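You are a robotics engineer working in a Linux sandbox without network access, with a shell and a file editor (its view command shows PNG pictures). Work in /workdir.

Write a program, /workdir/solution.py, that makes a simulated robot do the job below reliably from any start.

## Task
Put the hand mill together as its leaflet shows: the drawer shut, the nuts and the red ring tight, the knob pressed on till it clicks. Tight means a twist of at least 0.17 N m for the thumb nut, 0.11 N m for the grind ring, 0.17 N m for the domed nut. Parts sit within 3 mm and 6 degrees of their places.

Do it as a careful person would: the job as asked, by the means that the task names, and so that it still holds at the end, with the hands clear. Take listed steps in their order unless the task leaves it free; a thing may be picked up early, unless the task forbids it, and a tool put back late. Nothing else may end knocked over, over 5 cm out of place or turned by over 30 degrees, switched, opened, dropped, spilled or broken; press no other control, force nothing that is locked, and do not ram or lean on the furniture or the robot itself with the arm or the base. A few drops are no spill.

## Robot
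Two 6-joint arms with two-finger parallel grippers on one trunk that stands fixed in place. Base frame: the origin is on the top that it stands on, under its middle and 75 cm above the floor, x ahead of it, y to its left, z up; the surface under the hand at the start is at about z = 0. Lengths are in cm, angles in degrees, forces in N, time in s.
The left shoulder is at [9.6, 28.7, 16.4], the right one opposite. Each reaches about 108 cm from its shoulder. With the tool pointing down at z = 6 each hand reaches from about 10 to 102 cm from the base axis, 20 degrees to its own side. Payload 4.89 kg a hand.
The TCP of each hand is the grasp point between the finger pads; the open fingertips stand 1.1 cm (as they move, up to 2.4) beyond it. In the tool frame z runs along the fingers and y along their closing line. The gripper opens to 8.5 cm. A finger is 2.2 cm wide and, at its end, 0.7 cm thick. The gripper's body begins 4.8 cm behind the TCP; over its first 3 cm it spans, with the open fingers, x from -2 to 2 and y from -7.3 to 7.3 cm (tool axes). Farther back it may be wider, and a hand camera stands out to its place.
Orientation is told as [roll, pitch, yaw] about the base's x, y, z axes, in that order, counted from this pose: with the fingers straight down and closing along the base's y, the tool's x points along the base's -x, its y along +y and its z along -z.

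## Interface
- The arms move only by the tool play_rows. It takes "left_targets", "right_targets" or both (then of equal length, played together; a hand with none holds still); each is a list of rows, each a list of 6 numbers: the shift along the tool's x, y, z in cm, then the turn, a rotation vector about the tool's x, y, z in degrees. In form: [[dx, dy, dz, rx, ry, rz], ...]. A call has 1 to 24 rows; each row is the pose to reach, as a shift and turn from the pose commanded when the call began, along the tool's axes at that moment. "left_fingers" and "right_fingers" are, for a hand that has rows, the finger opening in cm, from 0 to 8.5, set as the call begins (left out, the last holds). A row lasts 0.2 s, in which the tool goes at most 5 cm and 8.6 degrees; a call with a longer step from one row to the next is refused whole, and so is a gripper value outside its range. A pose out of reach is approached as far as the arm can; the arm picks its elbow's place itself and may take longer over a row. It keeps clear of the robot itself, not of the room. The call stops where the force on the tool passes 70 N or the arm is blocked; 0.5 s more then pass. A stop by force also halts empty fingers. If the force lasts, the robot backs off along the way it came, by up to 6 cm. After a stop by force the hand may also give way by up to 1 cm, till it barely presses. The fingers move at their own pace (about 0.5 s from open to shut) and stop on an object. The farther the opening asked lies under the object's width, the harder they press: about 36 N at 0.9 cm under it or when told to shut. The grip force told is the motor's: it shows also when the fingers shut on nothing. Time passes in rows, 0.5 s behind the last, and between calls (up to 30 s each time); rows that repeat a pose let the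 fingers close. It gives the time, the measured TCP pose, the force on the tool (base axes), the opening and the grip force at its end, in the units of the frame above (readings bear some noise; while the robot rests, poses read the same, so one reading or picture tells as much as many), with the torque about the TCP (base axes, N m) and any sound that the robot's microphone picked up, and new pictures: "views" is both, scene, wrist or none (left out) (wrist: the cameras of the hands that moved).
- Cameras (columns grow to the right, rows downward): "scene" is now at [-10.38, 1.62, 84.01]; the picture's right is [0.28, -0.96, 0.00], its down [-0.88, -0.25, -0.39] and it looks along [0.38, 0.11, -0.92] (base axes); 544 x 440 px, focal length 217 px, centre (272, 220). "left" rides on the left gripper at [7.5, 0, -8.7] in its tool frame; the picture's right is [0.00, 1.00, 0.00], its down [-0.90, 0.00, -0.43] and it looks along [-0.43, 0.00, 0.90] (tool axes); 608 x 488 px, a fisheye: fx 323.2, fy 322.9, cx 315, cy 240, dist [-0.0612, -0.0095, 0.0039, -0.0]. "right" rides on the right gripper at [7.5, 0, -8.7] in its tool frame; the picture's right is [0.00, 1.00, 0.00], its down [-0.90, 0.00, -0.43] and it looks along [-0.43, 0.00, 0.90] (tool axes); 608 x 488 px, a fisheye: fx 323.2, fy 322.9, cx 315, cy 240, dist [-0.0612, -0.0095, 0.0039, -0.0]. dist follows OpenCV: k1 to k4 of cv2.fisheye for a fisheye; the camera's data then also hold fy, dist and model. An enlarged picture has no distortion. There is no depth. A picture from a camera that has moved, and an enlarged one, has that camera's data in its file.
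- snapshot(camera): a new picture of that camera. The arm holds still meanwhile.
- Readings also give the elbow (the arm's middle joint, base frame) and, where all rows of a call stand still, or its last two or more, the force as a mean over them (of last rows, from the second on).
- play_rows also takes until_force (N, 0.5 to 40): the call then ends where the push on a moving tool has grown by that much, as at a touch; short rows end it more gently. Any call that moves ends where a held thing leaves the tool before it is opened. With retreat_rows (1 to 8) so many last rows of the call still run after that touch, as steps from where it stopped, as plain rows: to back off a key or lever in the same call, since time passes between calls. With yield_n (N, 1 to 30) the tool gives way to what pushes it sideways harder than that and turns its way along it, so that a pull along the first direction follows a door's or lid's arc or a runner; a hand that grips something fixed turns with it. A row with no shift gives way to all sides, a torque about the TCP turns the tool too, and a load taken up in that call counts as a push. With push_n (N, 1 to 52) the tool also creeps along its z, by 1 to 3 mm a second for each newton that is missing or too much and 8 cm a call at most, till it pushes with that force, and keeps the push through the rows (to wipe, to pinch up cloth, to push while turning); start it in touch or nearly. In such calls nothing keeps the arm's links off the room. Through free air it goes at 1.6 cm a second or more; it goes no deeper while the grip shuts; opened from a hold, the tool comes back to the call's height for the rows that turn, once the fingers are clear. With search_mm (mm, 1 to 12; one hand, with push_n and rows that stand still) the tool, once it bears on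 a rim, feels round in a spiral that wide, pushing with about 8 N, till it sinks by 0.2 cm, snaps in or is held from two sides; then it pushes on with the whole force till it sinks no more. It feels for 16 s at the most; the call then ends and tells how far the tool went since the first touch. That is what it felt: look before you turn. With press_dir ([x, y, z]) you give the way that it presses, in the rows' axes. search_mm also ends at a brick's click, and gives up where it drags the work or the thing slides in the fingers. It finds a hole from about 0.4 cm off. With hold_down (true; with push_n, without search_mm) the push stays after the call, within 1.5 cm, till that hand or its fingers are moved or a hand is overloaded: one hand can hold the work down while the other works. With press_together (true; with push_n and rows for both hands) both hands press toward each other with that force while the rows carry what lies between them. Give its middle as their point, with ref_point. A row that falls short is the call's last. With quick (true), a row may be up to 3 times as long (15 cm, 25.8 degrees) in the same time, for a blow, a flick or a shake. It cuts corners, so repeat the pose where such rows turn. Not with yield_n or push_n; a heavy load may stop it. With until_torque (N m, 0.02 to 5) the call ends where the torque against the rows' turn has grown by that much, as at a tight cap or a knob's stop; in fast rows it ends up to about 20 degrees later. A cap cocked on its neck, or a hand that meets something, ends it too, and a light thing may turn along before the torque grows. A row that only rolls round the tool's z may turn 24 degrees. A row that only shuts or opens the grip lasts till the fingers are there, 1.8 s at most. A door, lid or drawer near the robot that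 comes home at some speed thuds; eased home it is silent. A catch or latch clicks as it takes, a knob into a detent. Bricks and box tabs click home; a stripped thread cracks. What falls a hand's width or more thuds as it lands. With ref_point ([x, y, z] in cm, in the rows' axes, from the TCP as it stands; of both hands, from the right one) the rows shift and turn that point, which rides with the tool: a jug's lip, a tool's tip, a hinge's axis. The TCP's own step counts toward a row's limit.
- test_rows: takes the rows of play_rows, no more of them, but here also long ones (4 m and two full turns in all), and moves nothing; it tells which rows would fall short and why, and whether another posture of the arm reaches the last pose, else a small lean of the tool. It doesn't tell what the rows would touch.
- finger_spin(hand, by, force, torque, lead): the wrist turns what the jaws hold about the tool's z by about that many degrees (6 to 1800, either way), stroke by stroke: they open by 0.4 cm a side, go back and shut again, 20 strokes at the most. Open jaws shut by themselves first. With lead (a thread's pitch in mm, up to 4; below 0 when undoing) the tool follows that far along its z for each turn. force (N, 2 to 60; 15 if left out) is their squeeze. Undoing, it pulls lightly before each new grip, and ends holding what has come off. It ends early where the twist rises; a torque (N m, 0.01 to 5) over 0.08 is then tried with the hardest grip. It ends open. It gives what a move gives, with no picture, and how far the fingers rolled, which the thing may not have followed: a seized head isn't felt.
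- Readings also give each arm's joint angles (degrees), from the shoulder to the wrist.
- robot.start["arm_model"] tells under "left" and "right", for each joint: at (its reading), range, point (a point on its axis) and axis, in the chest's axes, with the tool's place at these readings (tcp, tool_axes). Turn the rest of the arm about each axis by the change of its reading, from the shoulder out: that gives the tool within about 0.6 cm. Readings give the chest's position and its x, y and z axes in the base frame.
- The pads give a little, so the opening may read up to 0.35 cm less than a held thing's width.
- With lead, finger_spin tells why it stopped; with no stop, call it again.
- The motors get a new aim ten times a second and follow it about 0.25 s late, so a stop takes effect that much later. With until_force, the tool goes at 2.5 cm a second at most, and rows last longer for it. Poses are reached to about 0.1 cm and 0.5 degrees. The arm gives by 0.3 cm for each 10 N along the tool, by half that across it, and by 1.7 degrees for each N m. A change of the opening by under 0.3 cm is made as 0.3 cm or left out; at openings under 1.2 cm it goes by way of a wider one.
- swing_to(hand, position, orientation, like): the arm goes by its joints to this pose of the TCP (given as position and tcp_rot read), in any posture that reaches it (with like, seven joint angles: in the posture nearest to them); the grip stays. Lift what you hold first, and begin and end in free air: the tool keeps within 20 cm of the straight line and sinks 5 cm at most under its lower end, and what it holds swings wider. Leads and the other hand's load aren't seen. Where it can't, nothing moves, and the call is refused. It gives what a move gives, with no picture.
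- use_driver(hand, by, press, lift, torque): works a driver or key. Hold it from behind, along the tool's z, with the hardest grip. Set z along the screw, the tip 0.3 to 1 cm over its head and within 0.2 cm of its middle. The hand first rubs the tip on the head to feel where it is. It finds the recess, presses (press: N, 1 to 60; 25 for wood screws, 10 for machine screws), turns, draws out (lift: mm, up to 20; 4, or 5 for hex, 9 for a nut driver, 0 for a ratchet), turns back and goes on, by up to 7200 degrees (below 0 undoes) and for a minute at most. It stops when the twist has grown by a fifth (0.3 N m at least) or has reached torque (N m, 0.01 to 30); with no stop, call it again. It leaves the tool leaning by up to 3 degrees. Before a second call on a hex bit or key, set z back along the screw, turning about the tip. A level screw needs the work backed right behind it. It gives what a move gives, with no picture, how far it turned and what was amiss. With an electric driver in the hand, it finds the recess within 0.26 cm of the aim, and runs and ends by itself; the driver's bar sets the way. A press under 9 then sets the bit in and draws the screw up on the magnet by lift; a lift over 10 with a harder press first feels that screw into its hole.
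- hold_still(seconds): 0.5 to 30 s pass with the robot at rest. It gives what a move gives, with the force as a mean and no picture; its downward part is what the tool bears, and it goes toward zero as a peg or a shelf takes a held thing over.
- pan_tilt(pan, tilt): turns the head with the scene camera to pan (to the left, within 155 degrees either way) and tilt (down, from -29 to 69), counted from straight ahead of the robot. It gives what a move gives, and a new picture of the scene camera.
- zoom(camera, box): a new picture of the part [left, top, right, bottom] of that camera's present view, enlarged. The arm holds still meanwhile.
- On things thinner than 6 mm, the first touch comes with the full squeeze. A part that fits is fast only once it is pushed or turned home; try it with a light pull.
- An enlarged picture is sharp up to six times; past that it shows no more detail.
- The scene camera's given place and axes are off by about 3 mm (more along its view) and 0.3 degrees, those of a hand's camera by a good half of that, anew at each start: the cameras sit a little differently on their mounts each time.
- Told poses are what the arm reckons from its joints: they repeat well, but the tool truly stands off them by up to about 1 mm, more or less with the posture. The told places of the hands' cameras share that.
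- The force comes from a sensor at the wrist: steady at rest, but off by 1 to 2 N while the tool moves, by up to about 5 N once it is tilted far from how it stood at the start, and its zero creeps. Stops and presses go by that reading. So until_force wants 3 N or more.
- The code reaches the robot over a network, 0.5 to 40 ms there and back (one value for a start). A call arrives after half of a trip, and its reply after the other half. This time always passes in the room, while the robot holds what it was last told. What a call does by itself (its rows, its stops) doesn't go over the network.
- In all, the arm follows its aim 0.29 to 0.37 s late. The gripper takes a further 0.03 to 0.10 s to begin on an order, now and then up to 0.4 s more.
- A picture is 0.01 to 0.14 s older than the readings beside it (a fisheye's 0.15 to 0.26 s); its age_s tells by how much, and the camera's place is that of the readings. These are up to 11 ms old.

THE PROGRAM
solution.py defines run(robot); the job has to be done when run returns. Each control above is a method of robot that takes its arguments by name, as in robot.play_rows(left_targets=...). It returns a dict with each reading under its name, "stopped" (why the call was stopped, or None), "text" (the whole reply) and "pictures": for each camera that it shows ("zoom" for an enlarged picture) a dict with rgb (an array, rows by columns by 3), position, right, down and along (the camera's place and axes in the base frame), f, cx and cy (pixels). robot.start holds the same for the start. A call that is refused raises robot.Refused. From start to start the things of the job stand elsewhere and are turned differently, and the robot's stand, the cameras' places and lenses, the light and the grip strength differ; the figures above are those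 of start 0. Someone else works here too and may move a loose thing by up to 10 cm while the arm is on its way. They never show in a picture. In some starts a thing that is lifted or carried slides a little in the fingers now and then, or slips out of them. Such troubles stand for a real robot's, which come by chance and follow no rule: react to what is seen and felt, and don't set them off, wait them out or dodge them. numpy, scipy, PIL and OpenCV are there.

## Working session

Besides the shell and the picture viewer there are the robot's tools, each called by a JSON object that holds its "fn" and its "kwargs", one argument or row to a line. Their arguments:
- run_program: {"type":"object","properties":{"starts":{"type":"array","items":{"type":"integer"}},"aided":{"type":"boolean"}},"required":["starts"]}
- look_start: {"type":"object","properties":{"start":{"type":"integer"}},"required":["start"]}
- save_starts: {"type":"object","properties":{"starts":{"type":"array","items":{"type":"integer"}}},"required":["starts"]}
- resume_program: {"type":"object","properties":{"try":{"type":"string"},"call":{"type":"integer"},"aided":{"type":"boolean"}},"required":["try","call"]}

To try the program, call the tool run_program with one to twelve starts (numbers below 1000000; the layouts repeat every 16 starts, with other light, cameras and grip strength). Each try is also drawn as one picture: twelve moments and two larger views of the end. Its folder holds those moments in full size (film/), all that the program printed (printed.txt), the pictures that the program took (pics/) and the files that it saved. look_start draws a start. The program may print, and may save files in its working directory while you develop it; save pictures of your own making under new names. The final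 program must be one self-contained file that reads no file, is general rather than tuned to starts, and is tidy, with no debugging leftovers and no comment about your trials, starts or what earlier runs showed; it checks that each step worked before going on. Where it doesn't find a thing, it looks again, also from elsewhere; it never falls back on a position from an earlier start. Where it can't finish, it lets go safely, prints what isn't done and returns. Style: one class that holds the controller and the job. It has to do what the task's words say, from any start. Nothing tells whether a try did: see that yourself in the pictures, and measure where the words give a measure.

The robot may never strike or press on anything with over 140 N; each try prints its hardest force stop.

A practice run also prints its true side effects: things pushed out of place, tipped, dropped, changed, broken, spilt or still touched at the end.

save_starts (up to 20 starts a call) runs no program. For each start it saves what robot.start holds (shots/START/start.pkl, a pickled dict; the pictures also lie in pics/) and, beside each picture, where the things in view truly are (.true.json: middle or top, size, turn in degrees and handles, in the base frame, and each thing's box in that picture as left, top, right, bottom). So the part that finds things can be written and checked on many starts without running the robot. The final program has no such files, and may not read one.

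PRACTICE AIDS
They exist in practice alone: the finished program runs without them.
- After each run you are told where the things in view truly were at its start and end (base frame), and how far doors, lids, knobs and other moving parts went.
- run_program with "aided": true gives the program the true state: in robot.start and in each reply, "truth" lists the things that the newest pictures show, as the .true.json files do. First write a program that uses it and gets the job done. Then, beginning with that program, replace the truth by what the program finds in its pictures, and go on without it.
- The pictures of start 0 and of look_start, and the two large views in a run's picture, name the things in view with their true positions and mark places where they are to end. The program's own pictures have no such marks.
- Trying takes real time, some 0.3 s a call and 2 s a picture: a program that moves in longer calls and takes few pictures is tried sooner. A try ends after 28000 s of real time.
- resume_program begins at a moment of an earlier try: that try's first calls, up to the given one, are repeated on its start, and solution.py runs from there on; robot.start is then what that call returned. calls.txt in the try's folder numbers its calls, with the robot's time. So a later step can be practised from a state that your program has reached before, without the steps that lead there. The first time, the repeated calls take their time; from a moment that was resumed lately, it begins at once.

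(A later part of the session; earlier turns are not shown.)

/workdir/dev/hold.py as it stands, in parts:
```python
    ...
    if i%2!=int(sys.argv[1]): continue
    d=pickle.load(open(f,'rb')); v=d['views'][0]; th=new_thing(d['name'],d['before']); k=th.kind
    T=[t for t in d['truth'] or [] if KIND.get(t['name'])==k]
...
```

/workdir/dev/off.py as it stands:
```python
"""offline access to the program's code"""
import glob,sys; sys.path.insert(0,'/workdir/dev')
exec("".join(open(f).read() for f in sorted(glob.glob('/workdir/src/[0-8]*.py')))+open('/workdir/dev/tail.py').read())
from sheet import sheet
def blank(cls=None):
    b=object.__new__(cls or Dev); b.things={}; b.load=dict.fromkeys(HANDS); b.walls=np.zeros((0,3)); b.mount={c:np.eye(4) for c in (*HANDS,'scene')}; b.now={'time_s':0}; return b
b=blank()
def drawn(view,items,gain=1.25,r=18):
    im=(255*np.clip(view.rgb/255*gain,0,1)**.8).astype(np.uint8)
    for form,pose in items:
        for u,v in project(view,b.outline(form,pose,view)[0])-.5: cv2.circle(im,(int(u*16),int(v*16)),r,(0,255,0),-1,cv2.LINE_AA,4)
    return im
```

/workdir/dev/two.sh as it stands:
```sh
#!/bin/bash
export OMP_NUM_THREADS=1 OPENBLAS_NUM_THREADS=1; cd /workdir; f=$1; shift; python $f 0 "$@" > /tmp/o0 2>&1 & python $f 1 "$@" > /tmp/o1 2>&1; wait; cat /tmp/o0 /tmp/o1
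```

```bash
cd /workdir; sed -i "s/v=d\['views'\]\[0\]; /v=d['views'][0]; v.held={}; /" dev/hold.py && ZG=.1 dev/two.sh dev/hold.py | sed -E 's/ +/ /g' > /tmp/h.txt; wc -l /tmp/h.txt; grep -v "^{" /tmp/h.txt | grep -v "tilt \(38\|40\|74\|75\|90\)" | head -24 | cut -c1-130; grep "^{" /tmp/h.txt | head -1 | cut -c1-700
```

```text
76 /tmp/h.txt
tart65 144 nut true tilt 4 [ 0.03 -0.01 0.04] t5.4 s0.51 | [-0.08 -0.16 0.31] t5.4 s0.69 |
tart65 167 nut true tilt 0 [ 0.09 -0.05 0.04] t0.2 s0.46 | [-0.07 -0.23 0.38] t0.3 s0.65 |
tart65 187 spring true tilt 0 [ 0.1 -0.01 0.01] t0.2 s0.45 | [0.19 0.1 0.02] t0.2 s0.70 |
tart65 231 knob true tilt 0 [ 0.1 0.03 -0.02] t0.2 s0.50 | [ 0.12 0.06 -0.1 ] t0.2 s0.61 |
tart66 198 nut true tilt 0 [-0.11 0.01 -0. ] t0.3 s0.46 | [-0.19 -0.14 0.25] t0.3 s0.74 |
tart66 240 spring true tilt 0 [-0.15 0.05 -0.01] t0.3 s0.40 | [-0.15 0.05 0.32] t0.3 s0.66 |
tart66 276 crank true tilt 8 [ 0.01 -0.04 0.31] t2.7 s0.53 | [ 0. -0.06 0.1 ] t8.2 s0.77 |
tart66 332 knob true tilt 0 [-0.06 0.01 -0.08] t0.4 s0.44 | [-0.12 0.09 -0.26] t0.4 s0.59 |
tart67 233 nut true tilt 1 [ 0.03 -0.1 0.01] t0.3 s0.46 | [-0.16 0.02 0.34] t0.3 s0.77 |
tart67 253 spring true tilt 0 [-0.16 -0.1 -0.03] t0.3 s0.59 | [-0.1 -0.21 0.37] t0.3 s0.71 |
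tart68 148 nut true tilt 0 [0.08 0.03 0.03] t0.2 s0.46 | [-0.13 -0.05 0.35] t0.2 s0.63 |
tart68 177 nut true tilt 1 [ 0.07 -0.08 -0.03] t0.1 s0.57 | [ 0.17 -0.24 0.23] t0.1 s0.72 |
tart68 197 spring true tilt 1 [ 0.04 -0.17 -0.02] t0.1 s0.63 | [-0.03 -0.24 0.39] t0.1 s0.72 |
tart68 271 crank true tilt 4 [ 0.06 0.09 -0.19] t3.6 s0.76 | [ 0.04 0.05 -0.1 ] t4.2 s0.80 |
tart69 165 nut true tilt 0 [-0.05 -0.02 -0.07] t0.3 s0.41 | [ 0.1 -0.25 0.34] t0.3 s0.81 |
tart69 175 nut true tilt 1 [-0.03 -0.06 -0.07] t0.3 s0.36 | [-0.14 -0.28 0.28] t0.4 s0.65 |
tart70 107 cone true tilt 5 [ 0.12 -0.02 -0.15] t0.1 s0.40 | [ 0.12 -0.02 -0.16] t0.1 s0.40 |
tart70 147 nut true tilt 0 [-0.1 0.07 0.03] t0.4 s0.52 | [-0.14 0.24 0.29] t0.4 s0.64 |
tart70 157 nut true tilt 2 [ 0.04 -0.05 -0.18] t0.2 s0.39 | [-0.24 -0.03 0.23] t0.2 s0.86 |
tart70 183 spring true tilt 0 [ 0.21 -0.1 0.01] t0.1 s0.52 | [ 0.04 0.25 -0.25] t0.1 s0.67 |
tart73 168 nut true tilt 1 [ 0.02 0.05 -0.02] t0.4 s0.48 | [-0.19 -0.14 0.36] t0.4 s0.70 |
tart73 246 knob true tilt 0 [-0.06 -0.06 -0.04] t0.2 s0.48 | [-0.01 -0.05 -0.16] t0.2 s0.55 |
tart74 162 nut true tilt 0 [-0.12 -0.04 0.01] t0.2 s0.47 | [-0.26 -0.16 0.27] t0.2 s0.69 |
tart74 172 nut true tilt 2 [-0.07 0.07 0.05] t0.2 s0.51 | [-0.14 -0.11 0.33] t0.2 s0.69 |
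{'drawer': [[0.1, 0.08], [0.1, 0.08]], 'spindle': [[0.12, 0.05], [0.12, 0.06]], 'cone': [[0.08, 0.06], [0.08, 0.07]], 'burr': [[0.1, 0.08], [0.1, 0.08]], 'hopper': [[0.07, 0.05], [0.07, 0.05]], 'bridge': [[0.09, 0.06], [0.09, 0.06]], 'nut': [[0.11, 0.06], [0.24, 0.28]], 'ring': [[0.11, 0.03], [0.11, 0.03]], 'spring': [[0.14, 0.04], [0.18, 0.23]], 'collar': [[0.09, 0.05], [0.09, 0.07]], 'crank': [[0.09, 0.12], [0.08, 0.08]], 'dome': [[0.1, 0.03], [0.1, 0.03]], 'knob': [[0.11, 0.04], [0.12, 0.13]], 'case': [[0.09, 0.05], [0.09, 0.05]]}
```

```bash
cd /workdir && wc -l src/*.py && ls dev && df -h . | tail -1
```

```text
   247 src/00_head.py
   116 src/03_arm.py
   198 src/05_things.py
   190 src/10_robot.py
   233 src/20_fit.py
   172 src/25_find.py
   122 src/30_survey.py
   178 src/40_grip.py
   201 src/50_mount.py
   217 src/55_screw.py
   141 src/60_job.py
  2015 total
__pycache__
build.sh
common.py
dbg.py
dims.py
e1.py
e10.py
e2.py
e3.py
e4.py
e5.py
e6.py
e7.py
e8.py
e9.py
ed.py
exp.py
final.py
hold.py
lib.py
log.sh
map.py
mock.py
mount0.pkl
off.py
rec.py
sheet.py
slides.py
sv.py
t0.py
t1.py
t10.py
t11.py
t12.py
t13.py
t14.py
t15.py
t16.py
t17.py
t18.py
t19.py
t2.py
t20.py
t21.py
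t22.py
t23.py
t24.py
t3.py
t4.py
t5.py
t6.py
t7.py
t8.py
t9.py
tail.py
truth
two.sh
vis0.py
why.sh
x.py
/dev/vda        252G   11G   71G  14% /
```

```bash
cd /workdir && cat src/40_grip.py
```

```text
    # ---------------------------------------------------------------- taking hold
    def station(self, hand, poses, width, opening, obstacles, limit):
        """The best of these tool poses to come straight down to, and its cost, if that is under the limit."""
        joints = joints_for(hand, poses)
        costs = np.nan_to_num(strain(joints) + np.abs(joints[:, 5] - self.joints(hand)[5]) / 900, nan=np.inf)
        order = [k for k in np.argsort(costs) if costs[k] < limit]
        shut = frame((0, 0, fingertip(width) - fingertip(opening)))
        best, other = None, self.parked(OTHER[hand])[1]
        for k, room in zip(order, self.room(hand, joints_for(hand, poses[order] @ shut), opening, obstacles, None, other)):
            if room > 0.11 and costs[k] < limit:
                above = [shifted(poses[k], up * Z) for up in (0.6, 1.3, 2.2, 3.5, 5, 6.5, 8, 10, 12.5)]
                room = self.room(hand, joints_for(hand, above), opening, obstacles, None, other).min()
                cost = costs[k] + 4 * max(0.45 - room, 0)
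                if room > 0.11 and cost < limit:
                    best, limit = poses[k], cost
        return best, np.inf if best is None else limit

    def plan(self, thing, goals, steepest=180, hands=HANDS, worst=MAKESHIFT):
        """A grip that serves both to take the thing and to set it down at one of the goals, or None."""
        starts, options = thing.pose @ likenesses(thing.kind), []
        for grip in grips_of(thing.kind):
            if abs(grip.lean) <= steepest and grip.cost < worst:
                ends = [(poses @ grip.pose) for poses in (starts, goals)]
                ends = [poses[(poses[:, 2, 2] < -0.45)] for poses in ends]
                ends = [poses[(placed(poses, gripper_balls(round(grip.width, 1))[::3]) @ [0, 0, 1, -1]).min(1) > 0.1]
                        for poses in ends]
                if all(len(poses) for poses in ends):
                    slant = sum(angle(poses[:, :3, 2], -Z).min() for poses in ends)
                    options.append((grip.cost + slant / 70 + self.whim(), grip, ends))
        obstacles = self.obstacles(), self.obstacles([thing.name])
        distaste = {hand: max(thing.pose[1, 3] * MIRROR[hand][1], 0) / 80 + 2 * self.whim() for hand in hands}
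        best, lowest = None, np.inf
        for least, grip, ends in sorted(options, key=lambda option: option[0]):
            for hand, play in itertools.product(hands, (1.5, 0.7)):
                cost, found = least + (play < 1) * 0.7 + distaste[hand], {}
                openings = min(grip.width + play, 8.5), min(grip.width + 0.7, 8.5)
                for end in (0, 1) if len(starts) < len(goals) else (1, 0):
                    if cost < lowest:
                        found[end], more = self.station(hand, ends[end], grip.width, openings[end], obstacles[end], lowest - cost)
                        cost += more
                if cost < lowest:
                    best, lowest = Record(hand=hand, grip=grip, take=found[0], put=found[1], opening=openings[0]), cost
            if least > lowest - 0.4:
                break
        return best

    def take(self, thing, plan):
        """Picks the thing up after a last look at it."""
        hand, grip = plan.hand, plan.grip
        self.park(OTHER[hand])
        self.travel(hand, shifted(plan.take, 6.5 * Z), plan.opening)
        view = self.picture(hand, carry(thing.pose, thing.form.corners))
        give = (0.3, 0.3, 0.02, 0.1, 0.1, 0 if thing.kind in BANDS else 2)
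        pose, share = self.fit(thing.form, thing.pose, [view], give, (0.3, 0.15, 0.08, 0.06), self.screens(thing.name))
        self.trace("last look", thing, [view], pose, share)
        goal, thing.pose = pose @ inverse(thing.pose) @ plan.take, pose
        trouble = "is not where it was"
        if share > 0.25:
            self.glide(hand, shifted(goal, (min(thing.form.size, 2.0) + 1.0) * Z), 2.0)
            trouble = "was met too early"
            if not (self.glide(hand, goal, 0.4, until_force=9) and gap(self.tool(hand), goal)[0] > 0.25):
                self.set_fingers(hand, 0)
                trouble = "was missed" if abs(self.opening(hand) - grip.width + 0.05) > min(0.35, grip.width / 2) else None
        if trouble:
            self.forget(thing)
            raise RuntimeError(f"the {thing.name} {trouble}")
        thing.grip, thing.pinch, thing.width, thing.home = inverse(grip.pose), grip.point, grip.width, goal @ inverse(grip.pose)
        thing.grip[:3, 3] += (carry(inverse(self.tool(hand)) @ goal, carry(thing.grip, grip.point))
                              - carry(thing.grip, grip.point)) * [1, 0, 1]
        self.load[hand], thing.fitted = thing, False
        shaft = [shifted(self.aim[hand], up * Z) for up in (1.5, 2.7, 4, 5.2, 6.5)]
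        room = self.room(hand, joints_for(hand, shaft, slack=4), grip.width, self.obstacles(), self.carried(hand), self.body(OTHER[hand]))
        top = shaft[np.cumprod(room > min(room[0], 0.3) - 0.1).sum() - 1]
        self.way_out[hand] = top[:3, 3]
        if self.play(hand, [*line(self.aim[hand], shaft[0], 0.5), *line(shaft[0], top, 1.5), top]):
            raise RuntimeError(f"the {thing.name} did not come up")
        self.check_hold(hand)

    def holds(self, hand):
        return self.load[hand] is not None and self.opening(hand) > self.load[hand].width / 2

    def check_hold(self, hand):
        """Looks how the thing sits in the fingers."""
        thing = self.load[hand]
        view = self.picture(hand, carry(self.tool(hand) @ thing.grip, thing.form.corners))
        give = (0.2, 0.02, 0.05, 0.1, 0.3 if thing.form.size < 2 else 2, 0 if thing.kind in BANDS else 0.5)
        if thing.kind in ("case", "drawer"):
            give = (0.2, 0.1, 0.1, 3, 3, 2)
        pose, share = self.fit(thing.form, view.tool @ thing.grip, [view], give, (0.3, 0.2, 0.1, 0.06, 0.05),
                               axes=view.tool[:3, :3], about=thing.pinch)
        self.trace("in hand", thing, [view], pose, share, view.tool @ thing.grip, view.tool)
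        if share < 0.2 or not self.holds(hand):
            raise RuntimeError(f"the {thing.name} has slipped")
        thing.grip = inverse(view.tool) @ pose

    def let_go(self, hand, play=0.7):
        thing = self.load[hand]
        thing.pose, thing.grip, self.load[hand] = self.tool(hand) @ thing.grip, None, None
        self.set_fingers(hand, self.opening(hand) + play)

    def lower(self, hand, goal):
        """Takes the held part down through the goal till it meets something. Returns how far it stays above it."""
        thing = self.load[hand]
        for force in (4, 5, 6):
            self.glide(hand, shifted(goal, -0.9 * Z) @ inverse(thing.grip), 0.2, until_force=force)
            self.call("hold_still", seconds=0.5)
            if not self.holds(hand):
                raise RuntimeError(f"the {thing.name} has slipped")
            left = (self.tool(hand) @ thing.grip)[2, 3] - goal[2, 3]
            self.brief(hand, f"lowered {thing.name} {left:.2f}")
            if left < 0.2:
                break
        return left

    def set_down(self, hand, pose):
        """Sets the hand's load on the table at about this pose, lets go and draws back."""
        self.travel(hand, shifted(pose, 1.5 * Z) @ inverse(self.load[hand].grip))
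        self.lower(hand, pose)
        self.let_go(hand)
        self.nudge(hand, 6 * Z, 1.5)
        self.way_out[hand] = None

    # ---------------------------------------------------------------- setting parts aside
    def standing(self, without):
        """The ground plan of the mast and of all else that stands on the table, as points."""
        points = np.vstack([self.obstacles(without).data, MAST[0, :3] + 6 * heading(np.arange(0, 360, 15))])
        return np.unique((points[points[:, 2] < 15] * [1, 1, 0] / 0.7).round(), axis=0) * 0.7

    def work_places(self, step):
        """Points of the table within easy reach, clear of the arms' shoulders."""
        places = grid_round((self.foot() - 18, self.things["board"].pose[1, 3] + 18), (18, 32), step)
        return places[(np.linalg.norm(places[:, None, :2] - BASES[:, :2], axis=-1).min(1) > 30) & (places[:, 0] > 15)]

    def plan_aside(self, thing):
        """A plan that sets a part upright on a free, handy place, or else on its side as a step toward that."""
        places, tilted = self.work_places(2.0), tilt_of(thing.pose) > 5
        free = np.minimum(cKDTree(self.standing([thing.name])).query(places)[0], bay_gaps(self.bay, places).min(0))
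        costs = (np.linalg.norm(places - thing.pose[:3, 3], axis=1) / 12 + np.abs(places[:, 0] - 35) / 8
                 - 2 * np.minimum(free - thing.form.size, 4))
        places = thinned(places[np.argsort(costs)[:25 if tilted else 12]], 5)[0]

        def goals(tilt, places=places, yaws=range(0, 360, 20)):
            return np.array([resting(thing.kind, tilt * Y, yaw, place) @ frame(turn=spin * Z)
                             for place in places for yaw in yaws for spin in (0, 180)[:1 + (tilt > 0)]])

        def righting(thing):
            return self.plan(thing, goals(0), worst=np.inf) or tilted and self.plan(thing, goals(20))
        if (plan := righting(thing)) or thing.kind not in BANDS or tilt_of(thing.pose) < 70:
            return plan
        for place, yaw in itertools.product(places, range(0, 360, 45)):
            sides = goals(90, [place], [yaw])
            if (plan := self.plan(thing, sides)) and righting(new_thing(thing.name, sides[0])):
                return plan
        return tilt_of(thing.pose) > 115 and self.plan(thing, goals(180))

    def shift(self, thing, plan):
        """Carries a thing to another place on the table, and sees how it has come to stand."""
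        self.say("shift", thing.name, plan.hand, plan.grip.lean, show(plan.take), show(plan.put))
        self.take(thing, plan)
        self.set_down(plan.hand, plan.put @ inverse(plan.grip.pose))
        if thing.name == "case":
            self.find_mill(plan.hand, self.aim[plan.hand], carry(thing.pose, DECK * Z))
        else:
            self.forget(thing)
            self.find(thing.name, [thing.pose])

    def ready(self, name, planner):
        """The part, and the planner's plan for it. A part that lies tilted or awkwardly is first set aside."""
        for _ in range(4):
            thing = self.located(name)
            if plan := planner(thing):
                return thing, plan
            plan = None if name == "spindle" else self.plan_aside(thing)
            if plan is None:
                self.forget(thing)
                raise RuntimeError(f"there is no way to take the {name}")
            self.shift(thing, plan)
        raise RuntimeError(f"there is no way to bring the {name} to the mill")
```

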